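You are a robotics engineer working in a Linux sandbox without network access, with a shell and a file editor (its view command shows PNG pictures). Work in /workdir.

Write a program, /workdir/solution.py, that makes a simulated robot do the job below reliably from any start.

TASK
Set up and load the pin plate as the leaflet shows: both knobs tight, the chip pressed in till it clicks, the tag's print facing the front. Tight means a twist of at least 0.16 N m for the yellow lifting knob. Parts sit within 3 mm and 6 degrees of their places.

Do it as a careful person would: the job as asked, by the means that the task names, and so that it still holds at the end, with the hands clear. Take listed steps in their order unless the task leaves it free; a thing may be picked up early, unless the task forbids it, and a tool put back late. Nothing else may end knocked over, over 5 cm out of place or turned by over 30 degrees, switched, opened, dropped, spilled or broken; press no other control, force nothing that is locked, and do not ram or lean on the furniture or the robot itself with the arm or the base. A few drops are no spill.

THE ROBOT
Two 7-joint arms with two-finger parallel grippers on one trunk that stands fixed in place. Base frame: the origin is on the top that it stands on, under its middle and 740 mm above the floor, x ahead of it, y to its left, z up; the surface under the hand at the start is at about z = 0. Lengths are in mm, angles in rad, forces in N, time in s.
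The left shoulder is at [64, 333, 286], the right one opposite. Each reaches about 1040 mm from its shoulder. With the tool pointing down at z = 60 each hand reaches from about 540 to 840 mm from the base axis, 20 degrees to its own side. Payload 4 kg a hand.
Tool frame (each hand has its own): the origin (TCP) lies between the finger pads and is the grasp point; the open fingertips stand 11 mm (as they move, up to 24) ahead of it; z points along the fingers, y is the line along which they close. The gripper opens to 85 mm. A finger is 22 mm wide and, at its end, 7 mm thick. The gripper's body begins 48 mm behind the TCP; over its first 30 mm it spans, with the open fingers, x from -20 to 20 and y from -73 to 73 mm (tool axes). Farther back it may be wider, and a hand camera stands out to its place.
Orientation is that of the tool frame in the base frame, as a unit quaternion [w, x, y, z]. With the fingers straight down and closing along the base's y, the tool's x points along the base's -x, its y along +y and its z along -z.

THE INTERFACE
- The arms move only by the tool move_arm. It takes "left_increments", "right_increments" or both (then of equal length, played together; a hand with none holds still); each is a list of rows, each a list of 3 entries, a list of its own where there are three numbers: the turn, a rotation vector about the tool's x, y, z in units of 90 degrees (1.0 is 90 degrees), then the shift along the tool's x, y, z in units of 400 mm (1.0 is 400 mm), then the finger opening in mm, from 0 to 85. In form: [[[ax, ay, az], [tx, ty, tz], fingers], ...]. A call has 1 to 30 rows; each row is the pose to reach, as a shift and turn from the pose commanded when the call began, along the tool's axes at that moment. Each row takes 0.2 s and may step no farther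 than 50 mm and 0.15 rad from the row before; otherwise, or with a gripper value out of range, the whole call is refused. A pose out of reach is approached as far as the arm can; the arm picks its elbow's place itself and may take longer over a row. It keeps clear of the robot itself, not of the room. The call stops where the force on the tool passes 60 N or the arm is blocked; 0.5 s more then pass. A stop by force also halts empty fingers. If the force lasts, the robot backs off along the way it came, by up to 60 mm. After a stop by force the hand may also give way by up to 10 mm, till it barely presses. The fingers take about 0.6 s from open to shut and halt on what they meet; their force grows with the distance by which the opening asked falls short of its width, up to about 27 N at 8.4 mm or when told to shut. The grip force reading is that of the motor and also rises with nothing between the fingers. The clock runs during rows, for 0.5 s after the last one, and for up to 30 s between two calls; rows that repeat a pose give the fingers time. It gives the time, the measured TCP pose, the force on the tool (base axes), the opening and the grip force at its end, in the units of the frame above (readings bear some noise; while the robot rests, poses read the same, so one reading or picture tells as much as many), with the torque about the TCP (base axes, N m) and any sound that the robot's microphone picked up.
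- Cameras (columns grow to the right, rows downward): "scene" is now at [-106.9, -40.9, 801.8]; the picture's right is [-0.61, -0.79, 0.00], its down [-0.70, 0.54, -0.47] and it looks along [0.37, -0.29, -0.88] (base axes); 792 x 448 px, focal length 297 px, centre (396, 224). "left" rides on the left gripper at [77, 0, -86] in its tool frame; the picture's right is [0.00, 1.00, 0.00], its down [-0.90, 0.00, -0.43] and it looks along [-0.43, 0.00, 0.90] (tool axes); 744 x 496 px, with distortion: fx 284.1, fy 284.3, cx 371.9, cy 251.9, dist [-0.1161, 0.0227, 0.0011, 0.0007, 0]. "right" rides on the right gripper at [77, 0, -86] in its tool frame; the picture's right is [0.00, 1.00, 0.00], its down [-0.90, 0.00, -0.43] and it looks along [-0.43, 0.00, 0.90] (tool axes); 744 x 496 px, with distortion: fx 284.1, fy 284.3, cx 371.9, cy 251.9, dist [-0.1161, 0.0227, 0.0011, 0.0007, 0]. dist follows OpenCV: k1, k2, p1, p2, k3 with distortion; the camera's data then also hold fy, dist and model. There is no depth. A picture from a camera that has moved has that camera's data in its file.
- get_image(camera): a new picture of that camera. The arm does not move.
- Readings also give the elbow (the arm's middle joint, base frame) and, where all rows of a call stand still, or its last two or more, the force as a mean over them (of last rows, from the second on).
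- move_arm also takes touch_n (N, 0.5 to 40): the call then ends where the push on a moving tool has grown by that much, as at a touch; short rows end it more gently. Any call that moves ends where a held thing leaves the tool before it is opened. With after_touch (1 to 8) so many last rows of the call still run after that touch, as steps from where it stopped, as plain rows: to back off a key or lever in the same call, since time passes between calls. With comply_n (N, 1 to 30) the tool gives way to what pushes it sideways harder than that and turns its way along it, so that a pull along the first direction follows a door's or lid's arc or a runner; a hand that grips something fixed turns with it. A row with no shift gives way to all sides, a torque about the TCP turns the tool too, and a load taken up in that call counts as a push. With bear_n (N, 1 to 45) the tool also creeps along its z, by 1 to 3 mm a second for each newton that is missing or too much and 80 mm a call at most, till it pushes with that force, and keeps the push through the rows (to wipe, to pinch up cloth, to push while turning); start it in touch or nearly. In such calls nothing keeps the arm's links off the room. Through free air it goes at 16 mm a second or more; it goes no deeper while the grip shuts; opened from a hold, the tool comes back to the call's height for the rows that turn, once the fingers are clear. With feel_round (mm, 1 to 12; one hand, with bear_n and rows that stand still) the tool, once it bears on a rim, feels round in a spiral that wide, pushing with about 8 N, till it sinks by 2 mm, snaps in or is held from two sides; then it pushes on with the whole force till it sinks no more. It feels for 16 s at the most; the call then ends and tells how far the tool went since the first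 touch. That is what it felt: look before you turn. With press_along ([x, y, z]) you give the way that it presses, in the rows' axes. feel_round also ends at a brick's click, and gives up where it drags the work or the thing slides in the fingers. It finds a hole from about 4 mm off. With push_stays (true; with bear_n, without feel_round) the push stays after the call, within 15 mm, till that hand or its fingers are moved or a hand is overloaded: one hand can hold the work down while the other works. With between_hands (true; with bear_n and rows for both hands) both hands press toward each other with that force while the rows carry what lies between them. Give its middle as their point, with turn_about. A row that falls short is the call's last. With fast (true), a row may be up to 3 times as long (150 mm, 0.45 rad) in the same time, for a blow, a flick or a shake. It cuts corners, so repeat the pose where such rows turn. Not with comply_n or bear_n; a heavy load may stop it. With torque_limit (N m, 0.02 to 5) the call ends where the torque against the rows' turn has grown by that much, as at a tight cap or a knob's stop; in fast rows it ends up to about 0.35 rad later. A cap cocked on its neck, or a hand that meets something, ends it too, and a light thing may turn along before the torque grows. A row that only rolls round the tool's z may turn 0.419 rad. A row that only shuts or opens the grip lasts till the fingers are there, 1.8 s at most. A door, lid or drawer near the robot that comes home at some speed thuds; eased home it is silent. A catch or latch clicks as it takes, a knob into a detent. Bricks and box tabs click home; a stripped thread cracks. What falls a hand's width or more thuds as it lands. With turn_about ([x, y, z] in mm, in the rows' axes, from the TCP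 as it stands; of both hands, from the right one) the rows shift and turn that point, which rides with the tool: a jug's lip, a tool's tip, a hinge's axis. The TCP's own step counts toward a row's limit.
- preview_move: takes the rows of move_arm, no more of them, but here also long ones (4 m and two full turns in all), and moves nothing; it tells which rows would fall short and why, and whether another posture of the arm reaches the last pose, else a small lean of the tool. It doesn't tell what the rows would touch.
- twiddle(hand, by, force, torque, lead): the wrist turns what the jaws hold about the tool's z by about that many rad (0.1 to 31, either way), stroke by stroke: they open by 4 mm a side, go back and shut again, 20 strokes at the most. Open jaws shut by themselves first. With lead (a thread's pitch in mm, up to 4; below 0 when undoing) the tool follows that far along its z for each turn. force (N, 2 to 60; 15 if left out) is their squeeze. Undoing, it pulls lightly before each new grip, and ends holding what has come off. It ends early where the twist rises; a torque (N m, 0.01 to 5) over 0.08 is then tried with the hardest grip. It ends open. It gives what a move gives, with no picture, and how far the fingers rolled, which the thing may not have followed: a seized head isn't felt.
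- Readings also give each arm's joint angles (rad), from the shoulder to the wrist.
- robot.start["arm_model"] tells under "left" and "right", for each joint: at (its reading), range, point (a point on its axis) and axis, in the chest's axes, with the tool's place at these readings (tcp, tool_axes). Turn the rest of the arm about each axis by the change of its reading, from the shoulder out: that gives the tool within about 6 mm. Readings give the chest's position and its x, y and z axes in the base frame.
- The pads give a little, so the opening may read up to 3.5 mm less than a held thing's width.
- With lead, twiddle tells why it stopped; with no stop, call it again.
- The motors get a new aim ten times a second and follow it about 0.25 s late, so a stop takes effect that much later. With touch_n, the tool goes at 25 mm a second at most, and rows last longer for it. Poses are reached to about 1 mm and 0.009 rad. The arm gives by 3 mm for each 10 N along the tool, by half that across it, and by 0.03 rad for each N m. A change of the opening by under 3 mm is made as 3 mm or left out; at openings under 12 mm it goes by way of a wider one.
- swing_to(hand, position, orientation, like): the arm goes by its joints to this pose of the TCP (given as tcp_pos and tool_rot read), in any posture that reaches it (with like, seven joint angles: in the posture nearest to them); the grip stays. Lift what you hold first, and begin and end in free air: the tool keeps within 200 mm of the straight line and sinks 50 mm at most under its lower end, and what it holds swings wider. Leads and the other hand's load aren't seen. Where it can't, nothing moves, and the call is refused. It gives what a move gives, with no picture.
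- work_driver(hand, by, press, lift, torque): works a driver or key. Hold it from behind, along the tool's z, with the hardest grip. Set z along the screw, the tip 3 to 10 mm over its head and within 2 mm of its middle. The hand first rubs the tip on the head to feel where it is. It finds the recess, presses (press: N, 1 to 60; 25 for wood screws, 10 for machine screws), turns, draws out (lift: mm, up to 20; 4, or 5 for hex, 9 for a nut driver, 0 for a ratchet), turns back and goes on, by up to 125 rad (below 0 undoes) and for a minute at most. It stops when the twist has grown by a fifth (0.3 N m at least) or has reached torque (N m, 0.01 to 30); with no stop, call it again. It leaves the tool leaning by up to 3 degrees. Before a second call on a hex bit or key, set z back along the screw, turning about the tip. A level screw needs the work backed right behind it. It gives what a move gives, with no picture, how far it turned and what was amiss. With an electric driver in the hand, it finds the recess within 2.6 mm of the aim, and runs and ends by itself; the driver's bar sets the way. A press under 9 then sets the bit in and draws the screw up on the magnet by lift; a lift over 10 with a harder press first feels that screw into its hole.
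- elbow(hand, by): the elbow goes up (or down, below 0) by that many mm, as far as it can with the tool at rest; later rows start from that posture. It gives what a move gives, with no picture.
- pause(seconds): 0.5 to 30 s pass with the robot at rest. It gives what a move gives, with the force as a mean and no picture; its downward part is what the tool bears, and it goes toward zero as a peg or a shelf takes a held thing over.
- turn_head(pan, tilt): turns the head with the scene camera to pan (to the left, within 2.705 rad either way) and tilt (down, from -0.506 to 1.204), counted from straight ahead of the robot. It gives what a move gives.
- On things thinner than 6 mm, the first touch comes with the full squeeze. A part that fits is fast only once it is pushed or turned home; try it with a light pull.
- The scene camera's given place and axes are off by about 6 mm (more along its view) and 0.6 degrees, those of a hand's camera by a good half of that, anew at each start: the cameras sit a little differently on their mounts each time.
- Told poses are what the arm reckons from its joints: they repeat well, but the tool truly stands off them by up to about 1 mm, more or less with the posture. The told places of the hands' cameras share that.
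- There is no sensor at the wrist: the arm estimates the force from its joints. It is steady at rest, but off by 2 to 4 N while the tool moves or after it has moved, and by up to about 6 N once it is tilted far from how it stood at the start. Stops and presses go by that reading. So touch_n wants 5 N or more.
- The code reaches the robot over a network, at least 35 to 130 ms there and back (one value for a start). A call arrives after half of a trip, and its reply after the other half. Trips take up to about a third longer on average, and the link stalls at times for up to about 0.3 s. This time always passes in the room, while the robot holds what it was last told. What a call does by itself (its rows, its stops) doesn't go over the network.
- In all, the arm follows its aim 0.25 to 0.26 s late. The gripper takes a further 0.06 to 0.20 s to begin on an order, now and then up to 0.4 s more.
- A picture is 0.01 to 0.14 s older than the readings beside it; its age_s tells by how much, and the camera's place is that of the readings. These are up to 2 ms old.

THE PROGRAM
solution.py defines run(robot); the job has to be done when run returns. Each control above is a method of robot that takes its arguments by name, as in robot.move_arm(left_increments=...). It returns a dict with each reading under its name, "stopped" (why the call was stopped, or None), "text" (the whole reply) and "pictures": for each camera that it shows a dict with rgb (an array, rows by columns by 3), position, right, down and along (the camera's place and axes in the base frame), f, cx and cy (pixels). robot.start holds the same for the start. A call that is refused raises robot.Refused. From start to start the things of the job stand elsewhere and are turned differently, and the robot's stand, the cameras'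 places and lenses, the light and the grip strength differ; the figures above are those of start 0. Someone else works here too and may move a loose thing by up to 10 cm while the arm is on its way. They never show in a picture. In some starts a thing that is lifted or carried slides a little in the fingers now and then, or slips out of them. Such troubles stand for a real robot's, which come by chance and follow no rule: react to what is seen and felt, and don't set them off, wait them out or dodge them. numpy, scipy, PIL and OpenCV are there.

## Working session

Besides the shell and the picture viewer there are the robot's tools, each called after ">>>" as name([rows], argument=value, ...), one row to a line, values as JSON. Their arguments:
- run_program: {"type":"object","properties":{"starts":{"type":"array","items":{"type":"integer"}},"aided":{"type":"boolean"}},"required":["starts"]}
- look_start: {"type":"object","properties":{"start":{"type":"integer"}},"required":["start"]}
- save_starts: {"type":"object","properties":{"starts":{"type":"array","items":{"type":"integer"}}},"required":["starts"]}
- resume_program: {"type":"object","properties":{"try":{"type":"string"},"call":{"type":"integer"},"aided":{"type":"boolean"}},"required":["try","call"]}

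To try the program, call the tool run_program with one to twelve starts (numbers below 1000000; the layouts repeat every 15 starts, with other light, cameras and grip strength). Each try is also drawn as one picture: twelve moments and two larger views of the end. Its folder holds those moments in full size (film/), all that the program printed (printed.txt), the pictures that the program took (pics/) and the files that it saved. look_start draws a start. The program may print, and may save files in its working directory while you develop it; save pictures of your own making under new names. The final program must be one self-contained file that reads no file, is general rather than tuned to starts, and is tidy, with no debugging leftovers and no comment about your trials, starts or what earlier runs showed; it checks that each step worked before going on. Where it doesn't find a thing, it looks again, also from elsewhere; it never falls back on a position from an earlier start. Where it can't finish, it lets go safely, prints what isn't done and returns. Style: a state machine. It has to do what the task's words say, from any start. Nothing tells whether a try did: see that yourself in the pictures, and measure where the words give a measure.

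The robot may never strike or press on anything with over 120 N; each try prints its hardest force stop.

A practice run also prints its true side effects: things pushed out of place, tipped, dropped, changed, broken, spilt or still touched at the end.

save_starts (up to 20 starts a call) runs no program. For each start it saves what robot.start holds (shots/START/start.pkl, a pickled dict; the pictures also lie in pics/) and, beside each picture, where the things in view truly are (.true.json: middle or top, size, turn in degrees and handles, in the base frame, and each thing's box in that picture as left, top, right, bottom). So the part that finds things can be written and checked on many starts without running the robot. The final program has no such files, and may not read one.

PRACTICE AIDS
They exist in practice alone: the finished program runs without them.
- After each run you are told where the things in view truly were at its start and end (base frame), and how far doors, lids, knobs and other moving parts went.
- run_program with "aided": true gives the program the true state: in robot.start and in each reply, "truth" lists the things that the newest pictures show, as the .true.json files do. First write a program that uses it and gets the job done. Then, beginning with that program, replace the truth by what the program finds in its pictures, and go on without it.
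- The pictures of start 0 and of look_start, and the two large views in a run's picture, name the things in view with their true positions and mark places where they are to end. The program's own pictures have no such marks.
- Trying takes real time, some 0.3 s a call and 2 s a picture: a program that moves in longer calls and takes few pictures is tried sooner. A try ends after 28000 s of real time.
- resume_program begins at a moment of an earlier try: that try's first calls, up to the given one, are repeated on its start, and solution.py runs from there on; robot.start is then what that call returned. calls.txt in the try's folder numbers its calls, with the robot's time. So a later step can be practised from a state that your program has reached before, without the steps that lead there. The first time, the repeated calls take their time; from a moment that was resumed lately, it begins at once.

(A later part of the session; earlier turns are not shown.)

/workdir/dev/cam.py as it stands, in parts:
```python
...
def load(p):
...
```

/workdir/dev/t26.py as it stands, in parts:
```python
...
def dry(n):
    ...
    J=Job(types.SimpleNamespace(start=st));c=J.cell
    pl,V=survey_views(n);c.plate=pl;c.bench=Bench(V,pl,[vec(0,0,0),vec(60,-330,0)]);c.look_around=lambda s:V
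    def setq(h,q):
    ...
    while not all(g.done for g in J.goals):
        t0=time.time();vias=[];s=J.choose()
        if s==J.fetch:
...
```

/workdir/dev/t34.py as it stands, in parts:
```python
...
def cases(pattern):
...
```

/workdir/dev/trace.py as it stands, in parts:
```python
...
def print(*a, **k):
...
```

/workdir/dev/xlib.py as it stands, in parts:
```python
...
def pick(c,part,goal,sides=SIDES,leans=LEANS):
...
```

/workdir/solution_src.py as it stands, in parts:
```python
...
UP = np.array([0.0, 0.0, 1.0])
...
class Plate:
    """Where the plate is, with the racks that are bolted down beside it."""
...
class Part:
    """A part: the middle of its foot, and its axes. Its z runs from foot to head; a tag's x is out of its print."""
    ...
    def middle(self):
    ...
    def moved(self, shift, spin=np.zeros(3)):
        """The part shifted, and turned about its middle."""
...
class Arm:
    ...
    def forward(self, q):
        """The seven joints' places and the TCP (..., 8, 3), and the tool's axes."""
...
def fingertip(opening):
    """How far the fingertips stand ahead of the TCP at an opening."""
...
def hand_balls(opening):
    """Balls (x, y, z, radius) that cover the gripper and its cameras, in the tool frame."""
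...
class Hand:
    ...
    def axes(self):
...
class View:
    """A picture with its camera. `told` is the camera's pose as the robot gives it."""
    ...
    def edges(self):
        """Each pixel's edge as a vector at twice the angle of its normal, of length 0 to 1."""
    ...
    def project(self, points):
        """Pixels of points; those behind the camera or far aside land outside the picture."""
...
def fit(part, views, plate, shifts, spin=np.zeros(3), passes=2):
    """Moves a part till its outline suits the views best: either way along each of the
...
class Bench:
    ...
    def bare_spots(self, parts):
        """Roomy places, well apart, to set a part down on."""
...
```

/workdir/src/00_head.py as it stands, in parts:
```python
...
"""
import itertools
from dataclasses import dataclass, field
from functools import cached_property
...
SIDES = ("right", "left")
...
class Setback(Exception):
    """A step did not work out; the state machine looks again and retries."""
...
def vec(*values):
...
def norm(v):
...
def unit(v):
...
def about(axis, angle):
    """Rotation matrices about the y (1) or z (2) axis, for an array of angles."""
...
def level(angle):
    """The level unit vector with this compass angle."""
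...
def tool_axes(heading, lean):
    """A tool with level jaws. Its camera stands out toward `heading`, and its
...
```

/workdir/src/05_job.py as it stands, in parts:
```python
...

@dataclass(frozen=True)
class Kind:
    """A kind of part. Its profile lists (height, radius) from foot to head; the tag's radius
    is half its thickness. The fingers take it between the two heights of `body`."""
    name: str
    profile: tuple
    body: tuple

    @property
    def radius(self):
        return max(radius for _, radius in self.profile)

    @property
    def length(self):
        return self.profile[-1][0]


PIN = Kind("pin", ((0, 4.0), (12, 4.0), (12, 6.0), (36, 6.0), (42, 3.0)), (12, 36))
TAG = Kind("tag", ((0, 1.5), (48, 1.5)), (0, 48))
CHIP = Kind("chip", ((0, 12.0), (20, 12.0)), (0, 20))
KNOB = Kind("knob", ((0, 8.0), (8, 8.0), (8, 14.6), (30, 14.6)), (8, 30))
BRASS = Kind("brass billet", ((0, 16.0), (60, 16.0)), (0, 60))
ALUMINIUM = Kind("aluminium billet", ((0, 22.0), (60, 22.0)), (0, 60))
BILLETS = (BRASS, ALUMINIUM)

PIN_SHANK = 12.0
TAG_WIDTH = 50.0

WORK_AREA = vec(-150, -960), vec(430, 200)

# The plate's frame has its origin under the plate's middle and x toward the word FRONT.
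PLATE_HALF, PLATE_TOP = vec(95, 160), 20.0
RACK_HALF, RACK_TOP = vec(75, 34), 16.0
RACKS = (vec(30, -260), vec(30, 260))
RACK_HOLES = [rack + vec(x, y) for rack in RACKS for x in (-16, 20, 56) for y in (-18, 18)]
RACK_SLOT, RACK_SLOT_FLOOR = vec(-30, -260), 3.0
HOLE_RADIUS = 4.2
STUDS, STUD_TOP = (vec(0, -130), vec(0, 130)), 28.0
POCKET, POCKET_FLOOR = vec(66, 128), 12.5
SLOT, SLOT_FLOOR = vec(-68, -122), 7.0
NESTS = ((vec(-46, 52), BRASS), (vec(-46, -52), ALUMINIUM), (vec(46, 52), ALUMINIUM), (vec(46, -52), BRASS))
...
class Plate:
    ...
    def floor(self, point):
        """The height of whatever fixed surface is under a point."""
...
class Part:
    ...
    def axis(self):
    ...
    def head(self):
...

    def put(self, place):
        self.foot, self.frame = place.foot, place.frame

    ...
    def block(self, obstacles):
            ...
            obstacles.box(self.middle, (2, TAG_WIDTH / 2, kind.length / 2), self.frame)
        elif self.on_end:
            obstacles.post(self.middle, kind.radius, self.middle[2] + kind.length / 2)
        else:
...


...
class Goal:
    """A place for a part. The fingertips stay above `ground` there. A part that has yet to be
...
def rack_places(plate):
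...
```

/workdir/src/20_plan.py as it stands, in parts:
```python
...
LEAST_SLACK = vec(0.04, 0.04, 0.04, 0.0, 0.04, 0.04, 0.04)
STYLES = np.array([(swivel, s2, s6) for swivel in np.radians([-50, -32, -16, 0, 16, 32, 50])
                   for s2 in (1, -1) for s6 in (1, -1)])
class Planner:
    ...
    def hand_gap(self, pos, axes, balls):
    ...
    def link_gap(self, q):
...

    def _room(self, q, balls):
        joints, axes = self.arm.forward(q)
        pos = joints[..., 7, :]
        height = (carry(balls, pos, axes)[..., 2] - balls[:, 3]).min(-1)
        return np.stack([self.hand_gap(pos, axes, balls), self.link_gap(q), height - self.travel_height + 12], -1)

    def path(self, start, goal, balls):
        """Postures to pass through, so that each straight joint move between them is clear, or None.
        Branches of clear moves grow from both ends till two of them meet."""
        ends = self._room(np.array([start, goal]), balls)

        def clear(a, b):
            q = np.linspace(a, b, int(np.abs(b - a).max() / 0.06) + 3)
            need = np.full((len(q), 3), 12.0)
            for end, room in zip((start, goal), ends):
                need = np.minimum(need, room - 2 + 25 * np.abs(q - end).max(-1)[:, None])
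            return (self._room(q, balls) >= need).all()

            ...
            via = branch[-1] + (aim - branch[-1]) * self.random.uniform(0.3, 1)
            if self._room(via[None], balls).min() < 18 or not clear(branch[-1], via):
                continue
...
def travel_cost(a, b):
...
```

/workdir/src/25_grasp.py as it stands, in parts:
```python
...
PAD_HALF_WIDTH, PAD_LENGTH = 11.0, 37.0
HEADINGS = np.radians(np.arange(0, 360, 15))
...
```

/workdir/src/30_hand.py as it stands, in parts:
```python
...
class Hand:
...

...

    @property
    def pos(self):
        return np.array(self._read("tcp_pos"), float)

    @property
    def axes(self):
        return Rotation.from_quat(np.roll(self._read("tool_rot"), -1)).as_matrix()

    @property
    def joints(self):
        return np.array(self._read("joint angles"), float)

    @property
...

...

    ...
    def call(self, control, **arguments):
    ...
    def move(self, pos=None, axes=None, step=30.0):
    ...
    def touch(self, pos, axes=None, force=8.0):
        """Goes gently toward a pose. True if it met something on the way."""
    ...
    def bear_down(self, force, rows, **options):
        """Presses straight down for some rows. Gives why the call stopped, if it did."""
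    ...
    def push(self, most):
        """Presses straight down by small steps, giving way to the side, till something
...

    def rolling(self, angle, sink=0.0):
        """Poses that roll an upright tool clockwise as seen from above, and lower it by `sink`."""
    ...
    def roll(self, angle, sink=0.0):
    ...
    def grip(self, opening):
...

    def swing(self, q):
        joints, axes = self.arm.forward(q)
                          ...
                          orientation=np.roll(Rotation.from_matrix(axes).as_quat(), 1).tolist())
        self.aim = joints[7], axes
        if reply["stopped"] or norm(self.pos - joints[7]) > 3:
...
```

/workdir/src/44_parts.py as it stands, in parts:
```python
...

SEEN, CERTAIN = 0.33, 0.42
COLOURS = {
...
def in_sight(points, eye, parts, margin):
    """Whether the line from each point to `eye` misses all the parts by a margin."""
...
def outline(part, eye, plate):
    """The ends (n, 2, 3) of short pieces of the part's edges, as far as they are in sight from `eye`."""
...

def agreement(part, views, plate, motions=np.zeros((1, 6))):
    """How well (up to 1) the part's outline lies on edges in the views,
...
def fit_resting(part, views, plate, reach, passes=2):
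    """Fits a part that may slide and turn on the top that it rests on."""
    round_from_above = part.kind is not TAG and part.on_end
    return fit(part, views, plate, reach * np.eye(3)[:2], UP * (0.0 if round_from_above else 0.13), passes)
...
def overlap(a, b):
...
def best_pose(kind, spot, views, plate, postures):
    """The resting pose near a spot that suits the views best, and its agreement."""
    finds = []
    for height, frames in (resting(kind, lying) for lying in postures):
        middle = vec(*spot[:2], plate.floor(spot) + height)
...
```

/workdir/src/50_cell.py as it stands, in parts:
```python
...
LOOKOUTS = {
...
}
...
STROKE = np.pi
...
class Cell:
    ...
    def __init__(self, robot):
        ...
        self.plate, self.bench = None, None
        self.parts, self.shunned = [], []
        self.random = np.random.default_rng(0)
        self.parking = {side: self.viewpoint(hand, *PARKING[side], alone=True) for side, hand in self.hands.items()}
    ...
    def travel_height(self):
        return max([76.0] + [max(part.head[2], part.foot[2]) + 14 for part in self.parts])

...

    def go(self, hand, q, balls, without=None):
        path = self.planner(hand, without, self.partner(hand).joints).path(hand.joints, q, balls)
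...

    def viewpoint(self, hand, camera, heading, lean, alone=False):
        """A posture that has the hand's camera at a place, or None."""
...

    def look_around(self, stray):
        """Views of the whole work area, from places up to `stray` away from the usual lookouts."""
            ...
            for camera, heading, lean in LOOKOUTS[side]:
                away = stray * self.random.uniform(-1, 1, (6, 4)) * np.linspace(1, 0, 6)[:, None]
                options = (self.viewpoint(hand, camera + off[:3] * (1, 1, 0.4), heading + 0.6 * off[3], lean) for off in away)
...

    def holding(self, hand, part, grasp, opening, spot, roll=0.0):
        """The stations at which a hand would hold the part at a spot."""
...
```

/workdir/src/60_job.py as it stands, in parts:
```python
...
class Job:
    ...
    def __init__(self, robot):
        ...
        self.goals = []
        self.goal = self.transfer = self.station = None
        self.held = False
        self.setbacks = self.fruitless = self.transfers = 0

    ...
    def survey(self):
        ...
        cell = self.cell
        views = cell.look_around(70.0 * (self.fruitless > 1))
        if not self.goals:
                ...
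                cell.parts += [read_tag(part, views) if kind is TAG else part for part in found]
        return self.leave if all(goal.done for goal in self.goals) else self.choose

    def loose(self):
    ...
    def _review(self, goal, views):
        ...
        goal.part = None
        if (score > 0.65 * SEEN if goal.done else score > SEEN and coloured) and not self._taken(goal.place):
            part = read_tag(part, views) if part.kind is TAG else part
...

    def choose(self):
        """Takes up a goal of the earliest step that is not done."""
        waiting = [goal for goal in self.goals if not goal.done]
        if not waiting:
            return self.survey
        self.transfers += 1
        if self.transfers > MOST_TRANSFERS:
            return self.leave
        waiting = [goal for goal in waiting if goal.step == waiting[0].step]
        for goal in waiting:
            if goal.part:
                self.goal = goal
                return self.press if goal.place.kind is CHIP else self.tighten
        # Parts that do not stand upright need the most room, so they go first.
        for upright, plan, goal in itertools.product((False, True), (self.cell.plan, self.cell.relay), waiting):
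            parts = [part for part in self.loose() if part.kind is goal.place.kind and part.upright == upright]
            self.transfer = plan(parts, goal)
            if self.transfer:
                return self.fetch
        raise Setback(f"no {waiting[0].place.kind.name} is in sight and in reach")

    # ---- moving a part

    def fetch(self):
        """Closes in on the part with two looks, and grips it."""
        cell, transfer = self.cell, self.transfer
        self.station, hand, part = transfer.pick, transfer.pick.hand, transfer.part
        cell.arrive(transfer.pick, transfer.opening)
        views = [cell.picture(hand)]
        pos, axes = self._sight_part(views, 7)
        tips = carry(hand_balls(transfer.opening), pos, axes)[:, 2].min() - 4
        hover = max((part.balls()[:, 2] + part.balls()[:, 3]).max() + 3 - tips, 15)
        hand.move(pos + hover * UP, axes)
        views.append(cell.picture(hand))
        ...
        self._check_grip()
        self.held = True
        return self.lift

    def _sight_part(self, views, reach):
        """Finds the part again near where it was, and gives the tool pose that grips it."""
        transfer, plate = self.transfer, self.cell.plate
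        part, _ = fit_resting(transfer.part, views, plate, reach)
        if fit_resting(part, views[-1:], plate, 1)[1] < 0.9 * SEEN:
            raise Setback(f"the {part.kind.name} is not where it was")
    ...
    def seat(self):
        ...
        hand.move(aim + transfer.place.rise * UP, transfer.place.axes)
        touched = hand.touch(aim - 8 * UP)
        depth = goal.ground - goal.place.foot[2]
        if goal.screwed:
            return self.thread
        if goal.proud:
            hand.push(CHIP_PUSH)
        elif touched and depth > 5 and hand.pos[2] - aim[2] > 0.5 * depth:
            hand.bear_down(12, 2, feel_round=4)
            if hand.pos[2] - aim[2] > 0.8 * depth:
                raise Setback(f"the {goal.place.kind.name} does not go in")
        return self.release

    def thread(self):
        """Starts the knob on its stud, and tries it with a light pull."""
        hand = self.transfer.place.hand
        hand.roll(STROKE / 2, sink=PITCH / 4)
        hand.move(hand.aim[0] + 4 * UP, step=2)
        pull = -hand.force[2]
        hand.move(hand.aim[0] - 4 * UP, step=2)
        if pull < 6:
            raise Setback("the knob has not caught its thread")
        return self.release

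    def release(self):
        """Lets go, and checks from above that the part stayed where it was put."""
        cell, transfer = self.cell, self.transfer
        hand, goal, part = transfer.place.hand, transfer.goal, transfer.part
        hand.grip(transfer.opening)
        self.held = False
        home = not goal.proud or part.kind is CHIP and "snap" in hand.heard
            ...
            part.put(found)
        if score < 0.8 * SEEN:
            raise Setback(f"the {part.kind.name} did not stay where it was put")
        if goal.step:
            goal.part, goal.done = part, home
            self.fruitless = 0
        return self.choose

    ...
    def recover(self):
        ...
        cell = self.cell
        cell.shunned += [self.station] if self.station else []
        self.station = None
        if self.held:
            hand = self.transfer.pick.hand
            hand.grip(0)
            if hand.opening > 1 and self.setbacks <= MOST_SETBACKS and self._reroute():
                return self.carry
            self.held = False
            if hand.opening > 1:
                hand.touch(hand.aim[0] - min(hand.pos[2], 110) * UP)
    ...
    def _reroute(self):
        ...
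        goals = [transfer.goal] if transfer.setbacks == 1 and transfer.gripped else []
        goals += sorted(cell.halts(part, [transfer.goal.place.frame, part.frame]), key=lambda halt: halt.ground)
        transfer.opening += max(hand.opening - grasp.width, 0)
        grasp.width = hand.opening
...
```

```bash
cd /workdir && cat > dev/t35.py <<'EOF'
ARG=__import__('sys').argv[1];__import__('sys').argv.pop()
exec(open('/workdir/dev/t34.py').read())
def state_of(f):
    s=pickle.load(open(sorted(glob.glob(f[:-7]+'state*.pkl'))[0],'rb'));return Plate(*s['plate']),s['mounts']
R=[]
for f,i,fetch,kind,foot,s,p,h,o in cases(ARG):
    if 'lying' in fetch: continue
    pl,mounts=state_of(f)
    v=View(p,h,mounts[s]);part=Part(kind,h.pos+h.axes@foot)
    got,score=fit(part.moved(-8*UP),[v],pl,np.diag([0.6,0.6,11]))
    true=None if o is None else o['centre'][2]-part.middle[2]-pl.origin[2]*0
    dz=got.foot[2]-part.foot[2]
    R.append((kind.name,dz,true,score))
    if abs(dz-(true or 0))>1.8 or abs(dz)>2 or score<0.25: print(f[-14:-8],i,kind.name,'dz %.1f'%dz,'true',true and round(true,1),'score %.2f'%score,re.findall(r'\(l.*?\)',fetch)[1])
for k in set(r[0] for r in R):
    e=np.array([r[1]-(r[2] or 0) for r in R if r[0]==k]);print(k,len(e),np.percentile(e,[5,50,95]),np.percentile([r[3] for r in R if r[0]==k],[0,10,50]))
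EOF
OPENBLAS_NUM_THREADS=1 python3 dev/t35.py '020_*'
```

```text
tart45 11 pin dz -2.9 true 1.1 score 0.37 (l56 h-180)
tart45 15 pin dz -5.9 true 0.6 score 0.36 (l45 h-165)
tart45 23 pin dz -1.5 true 0.3 score 0.48 (l45 h165)
tart45 27 pin dz -3.5 true 0.5 score 0.41 (l45 h-180)
tart45 52 pin dz -1.5 true 0.4 score 0.31 (l45 h-120)
tart45 73 tag dz -19.5 true -0.3 score 0.44 (l-22 h-90)
tart45 106 brass billet dz -4.5 true 0.2 score 0.61 (l45 h-150)
tart45 110 aluminium billet dz -3.0 true -0.5 score 0.50 (l56 h-120)
tart45 118 brass billet dz -2.3 true -0.2 score 0.52 (l-11 h-60)
tart46 11 pin dz -4.1 true 0.3 score 0.37 (l56 h165)
tart46 15 pin dz -1.6 true 0.3 score 0.37 (l45 h180)
tart46 19 pin dz -3.7 true 0.3 score 0.26 (l56 h150)
tart46 23 pin dz 2.9 true 0.8 score 0.44 (l34 h135)
tart46 63 tag dz -18.8 true None score 0.68 (l-11 h-90)
tart46 64 tag dz -18.1 true None score 0.66 (l-11 h-90)
tart46 65 tag dz -19.4 true -11.1 score 0.76 (l-11 h-90)
tart46 66 tag dz -19.2 true -11.7 score 0.73 (l-11 h-90)
tart46 67 tag dz -19.3 true -11.8 score 0.75 (l-11 h-90)
tart46 79 tag dz -18.1 true 0.8 score 0.46 (l11 h90)
tart46 108 brass billet dz -2.9 true -0.1 score 0.58 (l45 h180)
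tart46 112 aluminium billet dz -2.2 true 1.0 score 0.60 (l34 h180)
tart46 116 aluminium billet dz -5.2 true -0.2 score 0.59 (l34 h180)
tart46 120 brass billet dz -1.9 true 0.8 score 0.57 (l56 h180)
tart47 22 pin dz -3.5 true -0.4 score 0.42 (l56 h-180)
tart47 26 pin dz -2.4 true 0.8 score 0.40 (l45 h-165)
tart47 46 pin dz 2.2 true 0.4 score 0.32 (l22 h-180)
tart47 50 pin dz 2.9 true 0.2 score 0.38 (l22 h150)
tart47 62 pin dz 2.5 true -0.8 score 0.31 (l22 h-120)
tart48 19 pin dz 2.5 true 0.2 score 0.34 (l56 h150)
tart48 40 pin dz -2.5 true -1.7 score 0.49 (l-22 h-45)
tart48 48 pin dz 2.9 true 1.4 score 0.27 (l11 h-135)
tart49 11 pin dz -2.1 true -0.2 score 0.40 (l56 h180)
tart49 19 pin dz 2.6 true 0.7 score 0.34 (l56 h150)
tart49 27 pin dz -6.6 true 0.1 score 0.41 (l34 h135)
tart49 31 pin dz -3.0 true 0.6 score 0.36 (l34 h150)
tart49 39 pin dz 2.3 true 0.2 score 0.31 (l11 h-135)
tart49 64 tag dz -19.2 true 0.8 score 0.58 (l-22 h-90)
tart50 15 pin dz -1.7 true 0.1 score 0.38 (l45 h-165)
tart50 19 pin dz 2.9 true 0.1 score 0.29 (l56 h150)
tart50 27 pin dz -4.2 true 0.5 score 0.42 (l45 h180)
tart50 31 pin dz -13.8 true -0.2 score 0.39 (l34 h165)
tart50 39 pin dz 2.3 true -1.0 score 0.29 (l11 h-135)
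tart50 43 pin dz -2.7 true 0.0 score 0.37 (l45 h-120)
tart50 51 pin dz -4.7 true -0.9 score 0.38 (l22 h-90)
tart50 64 tag dz -18.7 true None score 0.44 (l-22 h-90)
tart50 79 chip dz -2.2 true None score 0.55 (l0 h-45)
tart50 83 knob dz -2.3 true None score 0.43 (l0 h-0)
tart50 88 brass billet dz -9.3 true -1.2 score 0.62 (l45 h-150)
tart50 92 aluminium billet dz -3.2 true -0.5 score 0.48 (l56 h-120)
tart50 96 aluminium billet dz -2.9 true -0.6 score 0.38 (l-11 h-0)
tart50 100 brass billet dz -1.7 true 0.6 score 0.55 (l-11 h-60)
tart51 23 pin dz 3.0 true 1.0 score 0.28 (l34 h-150)
tart51 59 knob dz -18.9 true None score 0.34 (l0 h-0)
tart51 64 tag dz -19.3 true None score 0.61 (l-22 h-90)
tart51 68 chip dz -2.1 true None score 0.46 (l0 h135)
tart51 81 brass billet dz -8.5 true -0.2 score 0.67 (l45 h-150)
tart51 85 aluminium billet dz -2.0 true 0.5 score 0.44 (l56 h-120)
tart51 93 brass billet dz 1.9 true -0.1 score 0.58 (l-11 h-60)
tart52 15 pin dz -2.4 true -0.8 score 0.42 (l56 h180)
tart52 23 pin dz -3.8 true -3.7 score 0.34 (l22 h-135)
tart54 87 chip dz -2.4 true None score 0.50 (l11 h-30)
tart54 91 tag dz -18.2 true None score 0.69 (l0 h-90)
tart55 11 pin dz -1.7 true 0.2 score 0.37 (l56 h180)
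tart55 19 pin dz 2.7 true 0.3 score 0.32 (l56 h150)
tart55 23 pin dz -6.6 true -0.2 score 0.41 (l45 h150)
tart55 27 pin dz -7.3 true -0.7 score 0.40 (l34 h135)
tart55 31 pin dz 2.9 true -0.2 score 0.42 (l34 h150)
tart55 47 pin dz 2.6 true 0.2 score 0.32 (l11 h-120)
tart55 51 pin dz -3.5 true 0.4 score 0.38 (l22 h-90)
tart55 59 knob dz -18.0 true None score 0.30 (l0 h105)
tart55 64 tag dz -18.7 true None score 0.52 (l-22 h-90)
tart55 77 brass billet dz -3.0 true -0.5 score 0.63 (l45 h-150)
tart55 81 aluminium billet dz -1.1 true 1.3 score 0.52 (l56 h-120)
tart55 100 brass billet dz 2.5 true -0.5 score 0.52 (l-11 h-60)
tart57 23 pin dz 2.2 true 0.6 score 0.44 (l45 h150)
tart57 43 pin dz -8.1 true -6.7 score 0.36 (l45 h-120)
tart57 51 pin dz -2.0 true 0.1 score 0.38 (l22 h-90)
tart57 59 knob dz -19.3 true None score 0.34 (l0 h-0)
tart57 64 tag dz -19.3 true None score 0.64 (l-22 h-90)
tart57 88 chip dz -4.2 true None score 0.47 (l11 h-45)
tart57 97 chip dz -3.9 true None score 0.59 (l-56 h90)
tart57 106 brass billet dz -4.8 true -0.2 score 0.57 (l45 h-165)
tart58 15 pin dz -1.6 true 0.9 score 0.34 (l56 h180)
tart58 19 pin dz -2.3 true 0.1 score 0.27 (l56 h150)
tart58 31 pin dz -0.9 true 0.9 score 0.46 (l34 h165)
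tart58 47 pin dz 2.3 true 0.5 score 0.31 (l11 h-120)
tart58 65 tag dz -18.2 true 1.1 score 0.58 (l-22 h-90)
tart58 78 brass billet dz -1.3 true 1.1 score 0.66 (l45 h-150)
tart58 82 aluminium billet dz -2.4 true 0.2 score 0.58 (l56 h-120)
tart58 90 brass billet dz -2.0 true 0.2 score 0.59 (l-11 h-60)
knob 20 [-18.94  -0.45   1.15] [0.3  0.34 0.44]
chip 12 [-4.05 -1.26  0.62] [0.46 0.47 0.48]
brass billet 16 [-8.12 -2.32  2.3 ] [0.52 0.53 0.58]
aluminium billet 16 [-3.65 -1.91  0.76] [0.31 0.35 0.48]
pin 143 [-4.04 -0.25  2.25] [0.26 0.3  0.4 ]
tag 14 [-19.59 -18.76  -7.49] [0.44 0.44 0.62]
```

```bash
cd /workdir && cp -r src /tmp/src_020 && python3 - <<'EOF'
def sub(path, old, new):
    s=open(path).read()
    assert s.count(old)==1,(path,old,s.count(old))
    open(path,'w').write(s.replace(old,new))
def between(path, a, b, new):
    s=open(path).read()
    i=s.index(a); j=s.index(b,i) if b else len(s)
    open(path,'w').write(s[:i]+new+s[j:])

sub('src/00_head.py','import itertools\n','import copy\nimport itertools\n')

# ---------------- parts
P='src/05_job.py'
sub(P,'''    def put(self, place):''','''    @property
    def leaning(self):
        return np.abs(self.frame[2]).max() < 0.998

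    @property
    def span(self):
        """The heights of its lowest and its highest point."""
        x, y, z = np.abs(self.frame[2])
        across = x * TAG.radius + y * TAG_WIDTH / 2 if self.kind is TAG else np.hypot(x, y) * self.kind.radius
        return self.middle[2] + vec(-1, 1) * (across + z * self.kind.length / 2)

    def put(self, place):''')
sub(P,'''        elif self.on_end:
            obstacles.post''','''        elif self.on_end and not self.leaning:
            obstacles.post''')

# ---------------- paths
L='src/20_plan.py'
sub(L,'''STYLES = np''','''# A load is carried low and over the bench: the TCP stays between these corners.
CARRY_SPACE = vec(-110, -860, 0), vec(385, 170, 210)
STYLES = np''')
sub(L,'''    def _room(self, q, balls):
''','''    def _room(self, q, balls, loaded):
''')
sub(L,'''        return np.stack([self.hand_gap(pos, axes, balls), self.link_gap(q), height - self.travel_height + 12], -1)
''','''        inside = np.minimum(pos - CARRY_SPACE[0], CARRY_SPACE[1] - pos).min(-1) + (0 if loaded else 1e3)
        return np.stack([self.hand_gap(pos, axes, balls), self.link_gap(q), height - self.travel_height + 12, inside + 12], -1)
''')
sub(L,'def path(self, start, goal, balls):','def path(self, start, goal, balls, loaded):')
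sub(L,'self._room(np.array([start, goal]), balls)','self._room(np.array([start, goal]), balls, loaded)')
sub(L,'np.full((len(q), 3), 12.0)','np.full((len(q), 4), 12.0)')
sub(L,'(self._room(q, balls) >= need)','(self._room(q, balls, loaded) >= need)')
sub(L,'self._room(via[None], balls).min() < 18','self._room(via[None], balls, loaded).min() < 16')

# ---------------- grasps
between('src/25_grasp.py','@dataclass\nclass Grasp',None,'''@dataclass
class Grasp:
    """A part as it sits in the jaws (in the tool frame), the width that they take
    it by, and how far that is from the firmest hold."""
    part: Part
    width: float
    shy: float = 0.0

    def poses(self, part):
        """The tool poses, with level jaws and from above, that hold it where `part` is."""
        by_ends = abs(self.part.axis[1]) > 0.5
        spins = np.zeros(1) if part.kind is TAG else vec(0, np.pi) if by_ends or not part.on_end or part.leaning else HEADINGS
        axes = part.frame @ about(2, spins) @ self.part.frame.T
        axes = axes[(np.abs(axes[:, 2, 1]) < 0.3) & (axes[:, 2, 2] < -0.45)]
        return part.foot - axes @ self.part.foot, axes


def make_grasps(kind, frame, stands, cramped):
    """The firmest hold that has a part's axes at `frame` in the tool frame, some shallower ones and, if room is
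    `cramped`, some off its middle. In each of the `stands` (part, ground) the fingertips stay above the ground."""
    width = vec(2 * kind.radius, TAG_WIDTH if kind is TAG else 2 * kind.radius, kind.length)[np.abs(frame[1]).argmax()]
    tip = fingertip(width)

    def firmness(feet):
        line = feet[:, None, :] + np.arange(kind.body[0], kind.body[1] + 0.5)[:, None] * frame[:, 2]
        inside = np.minimum(PAD_HALF_WIDTH - np.abs(line[..., 0]), PAD_LENGTH / 2 - np.abs(line[..., 2] - tip + PAD_LENGTH / 2))
        hold = np.clip(inside + 0.5, 0, 3.5).sum(-1) + 0.1 * np.maximum(inside, 0).sum(-1) + 0.01 * line[..., 2].mean(-1)
        return hold * (line[..., 2].min(-1) >= -25)

    attitudes = [Grasp(Part(kind, np.zeros(3), frame), width).poses(part)[1] for part, _ in stands]
    if not all(len(axes) for axes in attitudes):
        return []
    feet = np.stack(np.meshgrid(np.arange(-60, 60.5), -frame[1, 2] * kind.length / 2, np.arange(-40, 85.5)), -1).reshape(-1, 3)
    for (part, ground), axes in zip(stands, attitudes):
        corners = vec((-PAD_HALF_WIDTH, 0, tip), (PAD_HALF_WIDTH, 0, tip)) - feet[:, None, :]
        feet = feet[(corners @ axes[0, 2]).min(-1) + part.foot[2] >= ground + (2.9 if part.on_end else 1.2)]
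    if not len(feet):
        return []
    firmest = feet[firmness(feet).argmax()]
    grasps = []
    for aside, shy in itertools.product((0, -6, 6, -12, 12) if cramped else (0,), (0, 5, 10)):
        foot = feet[norm(feet - firmest - vec(aside, 0, shy)).argmin()]
        if firmness(foot[None])[0] >= 12 + 3 * shy and not any(norm(foot - other.part.foot) < 3 for other in grasps):
            grasps.append(Grasp(Part(kind, foot, frame), width, norm(foot - firmest)))
    return grasps


''')

# ---------------- hand
H='src/30_hand.py'
between(H,'    def swing(self, q):','        self.aim = joints[7], axes','''    def swing(self, q, splits=3):
        """Goes straight to a posture; in two halves where the robot refuses the whole."""
        joints, axes = self.arm.forward(q)
        try:
            reply = self.call("swing_to", hand=self.side, position=joints[7].tolist(), like=q.tolist(),
                              orientation=np.roll(Rotation.from_matrix(axes).as_quat(), 1).tolist())
        except Setback:
            if not splits:
                raise
            self.swing((self.joints + q) / 2, splits - 1)
            self.swing(q, splits - 1)
            return
''')
sub(H,'''    def rolling(self''','''    def follows(self, *shifts):
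        """How far the last of these shifts truly moves the hand. It then goes back the way it came."""
        start = self.pos
        for shift in shifts:
            before = self.pos
            self.move(start + shift, step=2)
        moved = norm(self.pos - before)
        self.move(start + shifts[0], step=2)
        self.move(start, step=2)
        return moved

    def rolling(self''')

# ---------------- views
sub('src/44_parts.py','''def agreement(part''','''def blanked(view, parts, plate):
    """A copy of the view in which these parts are blanked out."""
    cover = np.zeros_like(view.free)
    for part in parts:
        pixels = view.project(outline(part, view.origin, plate)).reshape(-1, 2)
        if len(pixels) and unit(part.middle - view.origin) @ view.axes[:, 2] > 0.4:
            cv2.fillConvexPoly(cover, cv2.convexHull(pixels.round().astype(np.int32)), 1)
    rest = copy.copy(view)
    rest.free = view.free * (1 - cv2.dilate(cover, np.ones((5, 5), np.uint8)))
    rest.edges, rest.tints = view.edges * rest.free[..., None], view.tints
    return rest


def agreement(part''')
sub('src/44_parts.py','''    finds = []
    for lying, most in''','''    views, finds = [blanked(view, known, plate) for view in views], []
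    for lying, most in''')
sub('src/44_parts.py','round_from_above = part.kind is not TAG and part.on_end','round_from_above = part.kind is not TAG and part.on_end and not part.leaning')

# ---------------- cell
C='src/50_cell.py'
sub(C,'''        self.parts, self.shunned = [], []
''','''        self.parts, self.shunned, self.holds = [], [], {}
''')
sub(C,'''max([76.0] + [max(part.head[2], part.foot[2]) + 14 for part in self.parts])''','''max([60.0] + [part.span[1] for part in self.parts]) + 18''')
between(C,'    def go(self, hand','    def viewpoint','''    def go(self, hand, q, balls, load=None):
        planner = self.planner(hand, load, self.partner(hand).joints)
        path = load and planner.path(hand.joints, q, balls, True) or planner.path(hand.joints, q, balls, False)
        if not path:
            raise Setback(f"the {hand.side} arm has no clear way")
        for posture in path:
            hand.swing(posture)

''')
between(C,'    def look_around(self','                away = stray','''    def look_around(self, stray, focus):
        """Views of the whole work area, from places up to `stray` away
        from the usual lookouts, and from close around `focus` if it is given."""
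        views = []
        for side, first in zip(SIDES, (0, 45)):
            hand = self.hands[side]
            self.park(self.partner(hand))
            hand.grip(85)
            headings = range(first, 360, 90) if focus is not None else ()
            close = [(vec(*focus[:2], 220) + 85 * level(np.radians(heading)), heading, 0) for heading in headings]
            for camera, heading, lean in [*LOOKOUTS[side], *close]:
''')
between(C,'    def holding(self',None,'''    def holding(self, hand, without, grasp, opening, spot, roll=0.0):
        """The stations at which a hand would hold a part at a spot. They are kept in `holds` till the room changes."""
        key = hand, without, opening, roll, *np.r_[grasp.part.foot, grasp.part.frame.flat, spot.foot, spot.frame.flat].round(2)
        if key not in self.holds:
            balls = np.r_[hand_balls(opening), hand_balls(grasp.width)]
            lowest = (spot.balls()[:, 2] - spot.balls()[:, 3]).min()
            self.holds[key] = self.stations(hand, without, *grasp.poses(spot), balls, self.travel_height + 2 - lowest, roll)
        return self.holds[key]

    def grasps(self, part, goal, cramped):
        """The holds that suit a part both where it is and at a goal."""
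        stands = (part, self.plate.floor(part.middle)), (goal.entry if goal.screwed else goal.place, goal.ground)
        if part.leaning and goal.depth > 5:
            return []
        # A tag that stands is taken by its faces, one that lies by its edges.
        headings = (0.0,) if part.kind is not TAG else vec(0, np.pi) + np.pi / 2 * (abs(part.frame[2, 0]) < 0.7)
        frames = [tool_axes(heading, lean).T for lean in ([0.0] if goal.screwed else LEANS) for heading in headings]
        if cramped and not part.on_end:
            frames += [tool_axes(0.0, lean).T @ about(0, end) for lean in LEANS for end in (-np.pi / 2, np.pi / 2)]
        return [grasp for frame in frames for grasp in make_grasps(part.kind, frame, stands, cramped)]

    def plan(self, parts, goal, cramped=False):
        """The easiest transfer of any of these parts to a goal in one grip, or None."""
        offers = []
        for part in parts:
            for grasp, play in itertools.product(self.grasps(part, goal, cramped), (12, 6, 4) if cramped else (12, 6)):
                leans = vec(*(grasp.poses(spot)[1][0, 2, 0] for spot in (part, goal.entry)))
                handicap = 0.6 * np.abs(leans).sum() + 1.5 * max(-leans[0], 0) + 0.15 * grasp.shy + 0.15 * (12 - play)
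                offers += [(handicap, part, grasp, grasp.width + play, hand) for hand in self.hands.values()]
        best, least = None, np.inf
        for handicap, part, grasp, opening, hand in sorted(offers, key=lambda offer: offer[0]):
            if handicap + 0.5 > least:
                break
            if len(parts) == 1 and not self.holding(hand, part, grasp, opening, part):
                continue
            in_the_way = part if norm(part.middle - goal.place.middle) < 100 else None
            places = self.holding(hand, in_the_way, grasp, opening, goal.entry, goal.screwed * STROKE / 2)
            hopeful = places and handicap + 0.5 + min(place.cost for place in places) < least
            picks = hopeful and self.holding(hand, part, grasp, opening, part)
            if not picks:
                continue
            costs = (np.array([pick.cost_from(hand.joints) for pick in picks])[:, None] + [place.cost for place in places] + handicap
                     + travel_cost(np.array([pick.above for pick in picks])[:, None], np.array([place.above for place in places])))
            if costs.min() < least:
                i, j = np.unravel_index(costs.argmin(), costs.shape)
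                best, least = Transfer(costs.min(), part, goal, grasp, opening, picks[i], places[j]), costs.min()
        return best

    def halts(self, part, upright):
        """Free places where a part can be left, upright or on its side: in a rack, or on the bench, well in reach."""
        kind, root = part.kind, self.hands["right"].arm.root
        others = [other for other in self.parts if other is not part]
        for rack in rack_places(self.plate):
            if rack.place.kind is kind and not any(overlap(rack.place, other) for other in others):
                if upright:
                    yield rack
                elif kind is TAG:
                    yield from (Goal(0, rack.place.moved(UP, side * rack.place.frame[:, 0]), rack.ground) for side in (-np.pi / 2, np.pi / 2))
        if upright and kind is TAG:
            return
        tipped = about(1, -np.copysign(np.pi / 2, part.frame[2, 0]))
        frames, height = ([np.eye(3)], kind.length / 2) if upright else (about(2, np.arange(4) * np.pi / 2) @ tipped, kind.radius)
        spots = sorted(self.bench.bare_spots(others), key=lambda spot: abs(norm(spot - root) - 330) + 0.6 * abs(spot[0] - 260))
        for spot, frame in itertools.product(spots[:6], frames):
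            yield Goal(0, Part(kind, spot + height * UP - frame[:, 2] * kind.length / 2, frame), spot[2])

    @contextmanager
    def supposing(self, part, *instead):
        """Lets plans be made as if the part were elsewhere, or gone."""
        kept = self.parts, self.holds
        self.parts, self.holds = [other for other in self.parts if other is not part] + list(instead), {}
        try:
            yield
        finally:
            self.parts, self.holds = kept

    def relay(self, part, goal):
        """The first of up to three transfers that bring a part to a goal, or None."""
        def leads_on(halt, goals):
            with self.supposing(part, halt.place):
                return any(self.plan([halt.place], onward) for onward in goals)

        stands = list(itertools.islice((halt for halt in self.halts(part, True) if leads_on(halt, [goal])), 4))
        sides = list(self.halts(part, False)) if stands else []
        for cramped, halt in itertools.product((False, True), stands + sides):
            first = self.plan([part], halt, cramped)
            if first and (halt in stands or leads_on(halt, [goal, *stands])):
                return first
        return None

    def make_room(self, part, goal, movable):
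        """A transfer that takes away one of the `movable` parts which keeps the fingers from this one, or None."""
        near = sorted(movable, key=lambda other: norm(other.middle - part.middle) - other.kind.radius)
        for other in [other for other in near if other is not part and norm(other.middle - part.middle) < 90][:4]:
            with self.supposing(other):
                helps = self.relay(part, goal)
            for halt in self.halts(other, True) if helps else ():
                transfer = norm(halt.place.middle - part.middle) > 100 and self.plan([other], halt)
                if transfer:
                    return transfer
        return None


''')
sub('src/00_head.py','from dataclasses','from contextlib import contextmanager\nfrom dataclasses')
sub(P,'''    @property
    def screwed(self):''','''    @property
    def depth(self):
        return self.ground - self.place.span[0]

    @property
    def screwed(self):''')

# ---------------- job
J='src/60_job.py'
sub(J,'''        self.goal = self.transfer = self.station = None
''','''        self.goal = self.transfer = self.station = self.focus = None
''')
sub(J,'self.setbacks = self.fruitless = self.transfers = 0','self.setbacks = self.fruitless = self.transfers = self.checked_step = 0')
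sub(J,'cell.look_around(70.0 * (self.fruitless > 1))','cell.look_around(60.0 * (self.fruitless > 1), self.focus)')
sub(J,'''        return self.leave if all(goal.done for goal in self.goals) else self.choose
''','''        self.checked_step = min((goal.step for goal in self.goals if not goal.done), default=None)
        return self.choose if self.checked_step else self.leave
''')
between(J,'    def choose(self):','    # ---- moving a part','''    def choose(self):
        """Takes up a goal of the earliest step that is not done, once a survey has confirmed the steps before."""
        self.station = None
        waiting = [goal for goal in self.goals if not goal.done]
        if not waiting or waiting[0].step > self.checked_step:
            return self.survey
        self.transfers += 1
        if self.transfers > MOST_TRANSFERS:
            return self.leave
        waiting = [goal for goal in waiting if goal.step == waiting[0].step]
        for goal in waiting:
            if goal.part:
                self.goal = goal
                return self.press if goal.place.kind is CHIP else self.tighten
        self.cell.holds = {}
        self.transfer = next(filter(None, self._transfers(waiting)), None)
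        if not self.transfer:
            raise Setback(f"no {waiting[0].place.kind.name} is in sight and in reach")
        return self.fetch

    def _transfers(self, waiting):
        """Tries to plan transfers, the most wanted first. Parts that do not stand upright need the most room, so they lead."""
        cell = self.cell
        movable = [part for part in cell.parts if not any(goal.part is part and goal.proud for goal in self.goals)]
        easiest = {goal.place.kind: goal for goal in self.goals if not goal.done}
        for upright in (False, True):
            parts = [part for part in self.loose() if part.upright == upright and part.kind in easiest]
            parts = [part for part in parts if not upright or easiest[part.kind] in waiting]
            yield from (cell.plan([part for part in parts if part.kind is goal.place.kind], goal) for goal in waiting)
            yield from (cell.relay(part, easiest[part.kind]) for part in parts)
            yield from (cell.make_room(part, easiest[part.kind], movable) for part in parts)

''')
sub(J,'''        self.held = True
        return self.lift
''','''        self.held = True
        for goal in self.goals:
            if goal.part is part:
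                goal.part, goal.done = None, False
        return self.lift
''')
sub(J,'''        part, _ = fit_resting(transfer.part, views, plate, reach)
''','''        others, middles = [other for other in self.cell.parts if other is not transfer.part], transfer.part.balls()[:, :3]
        views = [blanked(view, [other for other in others if not in_sight(middles, view.origin, [other], 2).all()], plate)
                 for view in views]
        part, _ = fit_resting(transfer.part, views, plate, reach)
''')
between(J,'        touched = hand.touch(aim - 8 * UP)','    def release(self):','''        hand.touch(aim - 8 * UP)
        if goal.screwed:
            return self.thread
        if goal.proud:
            hand.push(CHIP_PUSH)
        elif goal.depth > 5 and not self._is_in(hand, aim, goal):
            hand.bear_down(12, 2, feel_round=4)
            if not self._is_in(hand, aim, goal):
                raise Setback(f"the {goal.place.kind.name} does not go in")
        return self.release

    @staticmethod
    def _is_in(hand, aim, goal):
        """Whether the part has entered its hole. A hand that stays high may stand on
        the rim, or the part has slid down in the jaws: then the hole holds it from the sides."""
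        aside = 3 * hand.axes[:, 1]
        return hand.pos[2] - aim[2] < 0.5 * goal.depth or hand.follows(3 * UP, 3 * UP - aside, 3 * UP + aside) < 3.8

    def thread(self):
        """Starts the knob on its stud, and tries it with a light pull."""
        hand = self.transfer.place.hand
        for sink in (1.5, 4.0):
            hand.roll(STROKE / 2, sink)
            if hand.follows(5 * UP) < 2:
                return self.release
            hand.roll(-STROKE / 2)
        raise Setback("the knob has not caught its thread")

''')
sub(J,'''        if score < 0.8 * SEEN:
            raise Setback(f"the {part.kind.name} did not stay''','''        if score < STAYED:
            raise Setback(f"the {part.kind.name} did not stay''')
sub(J,'score > 0.65 * SEEN if goal.done','score > STAYED if goal.done')
sub('src/44_parts.py','SEEN, CERTAIN = 0.33, 0.42','# How well an outline has to agree for a part to have stayed where it was put, to be seen, and to be certain.\nSTAYED, SEEN, CERTAIN = 0.21, 0.33, 0.42')
sub(J,'''            self.fruitless = 0
''','''            self.fruitless, self.focus = 0, None
''')
sub(J,'''        cell.shunned += [self.station] if self.station else []
        self.station = None
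        if self.held:
            hand = self.transfer.pick.hand
            hand.grip(0)
            if hand.opening > 1 and self.setbacks <= MOST_SETBACKS and self._reroute():
                return self.carry
            self.held = False
''','''        if self.station:
            cell.shunned.append(self.station)
            self.focus, self.station = self.station.hand.pos, None
        if self.held:
            hand, self.held = self.transfer.pick.hand, False
            hand.grip(0)
            if hand.opening > 1 and self.setbacks <= MOST_SETBACKS and self._reroute():
                self.held = True
                return self.carry
''')
sub(J,'''        goals += sorted(cell.halts(part, [transfer.goal.place.frame, part.frame]), key=lambda halt: halt.ground)
''','''        goals += sorted([*cell.halts(part, True), *cell.halts(part, False)], key=lambda halt: halt.ground)
        cell.holds = {}
''')
EOF
sed -i 's/c.look_around=lambda s:V/c.look_around=lambda s,f:V/; s/s=J.choose()/J.checked_step=3;s=J.choose()/' dev/t26.py
OPENBLAS_NUM_THREADS=1 timeout 560 python3 dev/t26.py 7 | cut -c1-150 > /tmp/a.txt & cd /workdir;  OPENBLAS_NUM_THREADS=1 timeout 560 python3 dev/t26.py 0 | cut -c1-150 | tail -14; wait; cat /tmp/a.txt
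```

```text
   knob [  31. -159.]->[ 201. -261.] left c2.1 open41 pick(l0 h-105) place(l0 h-0) foot[ 0. -0. 27.] swings 5 1.1s
      tighten left c0.1 [ 0. 90.] [ 1.5   0.89  0.35  1.15 -0.3   1.14 -2.72]
   tag [ 170. -651.]->[ 133. -513.] right c1.6 open15 pick(l-22 h-90) place(l-22 h-90) foot[14. -0. 40.] swings 3 0.5s
   chip [ 106. -134.]->[ 267. -263.] left c1.2 open36 pick(l0 h135) place(l0 h150) foot[-2. -0. 35.] swings 3 0.8s
      press left c0.0 [  0. 150.] [ 1.23  0.93 -0.    1.04  0.    1.17  2.43]
   chip [ 267. -263.]U->[ 354. -428.] RELAY lying right c3.6 open36 pick(l56 h-120) place(l-34 h-90) foot[-2. -0. 20.] swings 4 3.6s
   chip [ 354. -428.]L->[ 267. -263.] left c2.9 open36 pick(l34 h-90) place(l-56 h75) foot[19. -0. 31.] swings 4 0.4s
      press left c0.0 [  0. -45.] [ 1.23  0.93 -0.    1.04  0.    1.17 -0.45]
   knob [  51. -654.]->[ 201. -521.] right c2.1 open41 pick(l0 h-90) place(l0 h-30) foot[ 0. -0. 27.] swings 4 0.6s
      tighten right c1.1 [ 0. 45.] [-1.85  0.53 -1.22  2.42  0.83  0.7   0.78]
   brass billet [ 344. -317.]->[ 155. -339.] left c3.0 open44 pick(l45 h-120) place(l45 h-135) foot[-35.  -0.  47.] swings 3 2.8s
   aluminium billet [287.  39.]->[ 155. -443.] left c2.5 open56 pick(l56 h-165) place(l56 h-120) foot[-40.  -0.  38.] swings 3 2.7s
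   aluminium billet [ -36. -704.]->[ 247. -339.] right c2.8 open56 pick(l-22 h-105) place(l-22 h-0) foot[22. -0. 53.] swings 4 3.5s
   brass billet [ 344. -739.]->[ 247. -443.] right c2.6 open44 pick(l-11 h-75) place(l-11 h-60) foot[10. -0. 57.] swings 2 3.3s
layout 7 20
   pin [ 296. -198.]L->[ 354. -348.] RELAY lying left c2.6 open24 pick(l11 h-92) place(l11 h-90) foot[-22.  -0.  17.] swings 2 13.6s
   pin [ 354. -348.]L->[ 131. -338.] right c4.4 open24 pick(l-34 h-90) place(l56 h180) foot[-20.  -0.  39.] swings 4 0.6s
   pin [ 286. -113.]->[ 165. -319.] left c2.0 open24 pick(l34 h180) place(l34 h-165) foot[-19.  -0.  37.] swings 4 4.8s
   pin [ 249. -149.]->[ 165. -358.] left c2.8 open24 pick(l22 h-150) place(l22 h-135) foot[-14.  -0.  39.] swings 2 9.6s
   pin [ 250. -113.]->[ 139. -418.] left c2.0 open24 pick(l34 h180) place(l34 h-150) foot[-19.  -0.  37.] swings 3 3.0s
   pin [ 213. -632.]->[ 139. -467.] right c2.7 open24 pick(l-22 h-60) place(l-22 h-60) foot[14. -0. 39.] swings 3 8.7s
   pin [ 213. -668.]->[ 182. -442.] right c2.4 open24 pick(l-22 h-0) place(l-22 h-30) foot[14. -0. 39.] swings 2 7.8s
   pin [ 213. -148.]->[ 231. -314.] left c1.5 open24 pick(l0 h135) place(l0 h135) foot[ 0. -0. 39.] swings 3 2.7s
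   pin [ 214. -112.]->[ 231. -363.] left c1.4 open24 pick(l11 h180) place(l11 h-135) foot[-7. -0. 40.] swings 2 1.8s
   pin [ 249. -633.]->[ 222. -442.] right c2.1 open24 pick(l-11 h-45) place(l-11 h-30) foot[ 7. -0. 40.] swings 3 4.2s
   pin [ 285. -633.]->[ 274. -339.] right c1.8 open24 pick(l-11 h-90) place(l-11 h-15) foot[ 7. -0. 40.] swings 2 2.9s
   pin [ 285. -669.]->[ 256. -423.] right c1.8 open24 pick(l-11 h-15) place(l-11 h-0) foot[ 7. -0. 40.] swings 2 1.7s
   pin [ 249. -669.]->[ 256. -462.] right c1.5 open24 pick(l-11 h-45) place(l-11 h-60) foot[ 7. -0. 40.] swings 2 0.9s
   knob [ -39. -187.]->[ 199. -260.] left c2.3 open41 pick(l0 h-75) place(l0 h-0) foot[ 0. -0. 27.] swings 6 1.5s
      tighten left c0.1 [ 0. 90.] [ 1.5   0.89  0.35  1.16 -0.3   1.14 -2.72]
   tag [ 169. -650.]->[ 131. -512.] right c1.6 open15 pick(l-22 h-90) place(l-22 h-90) foot[14. -0. 40.] swings 3 0.5s
   chip [ 171. -131.]->[ 265. -263.] left c1.2 open36 pick(l0 h135) place(l0 h135) foot[-2. -0. 35.] swings 3 0.8s
      press left c0.0 [  0. 135.] [ 1.24  0.93 -0.    1.04  0.    1.17  2.69]
   knob [  84. -526.]->[ 354. -326.] RELAY right c3.6 open41 pick(l-22 h-15) place(l-22 h-45) foot[ 8. -0. 28.] swings 4 6.8s
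   knob [ 354. -326.]->[ 199. -520.] right c2.7 open41 pick(l0 h0) place(l0 h-45) foot[ 0. -0. 27.] swings 2 0.8s
      tighten right c1.2 [ 0. 45.] [-1.86  0.53 -1.22  2.42  0.83  0.7   0.78]
   brass billet [ 343. -231.]->[ 153. -338.] left c3.0 open44 pick(l45 h-135) place(l45 h-150) foot[-35.  -0.  47.] swings 3 2.6s
   aluminium billet [  83. -237.]->[ 153. -442.] left c2.5 open56 pick(l56 h-135) place(l56 h-120) foot[-40.  -0.  38.] swings 4 2.6s
   aluminium billet [ 145. -812.]->[ 245. -338.] right c2.8 open56 pick(l-11 h-75) place(l-11 h-0) foot[13. -0. 55.] swings 4 3.4s
   brass billet [ 337. -772.]->[ 245. -442.] right c2.8 open44 pick(l22 h0) place(l22 h120) foot[-20.  -0.  55.] swings 3 3.7s
```

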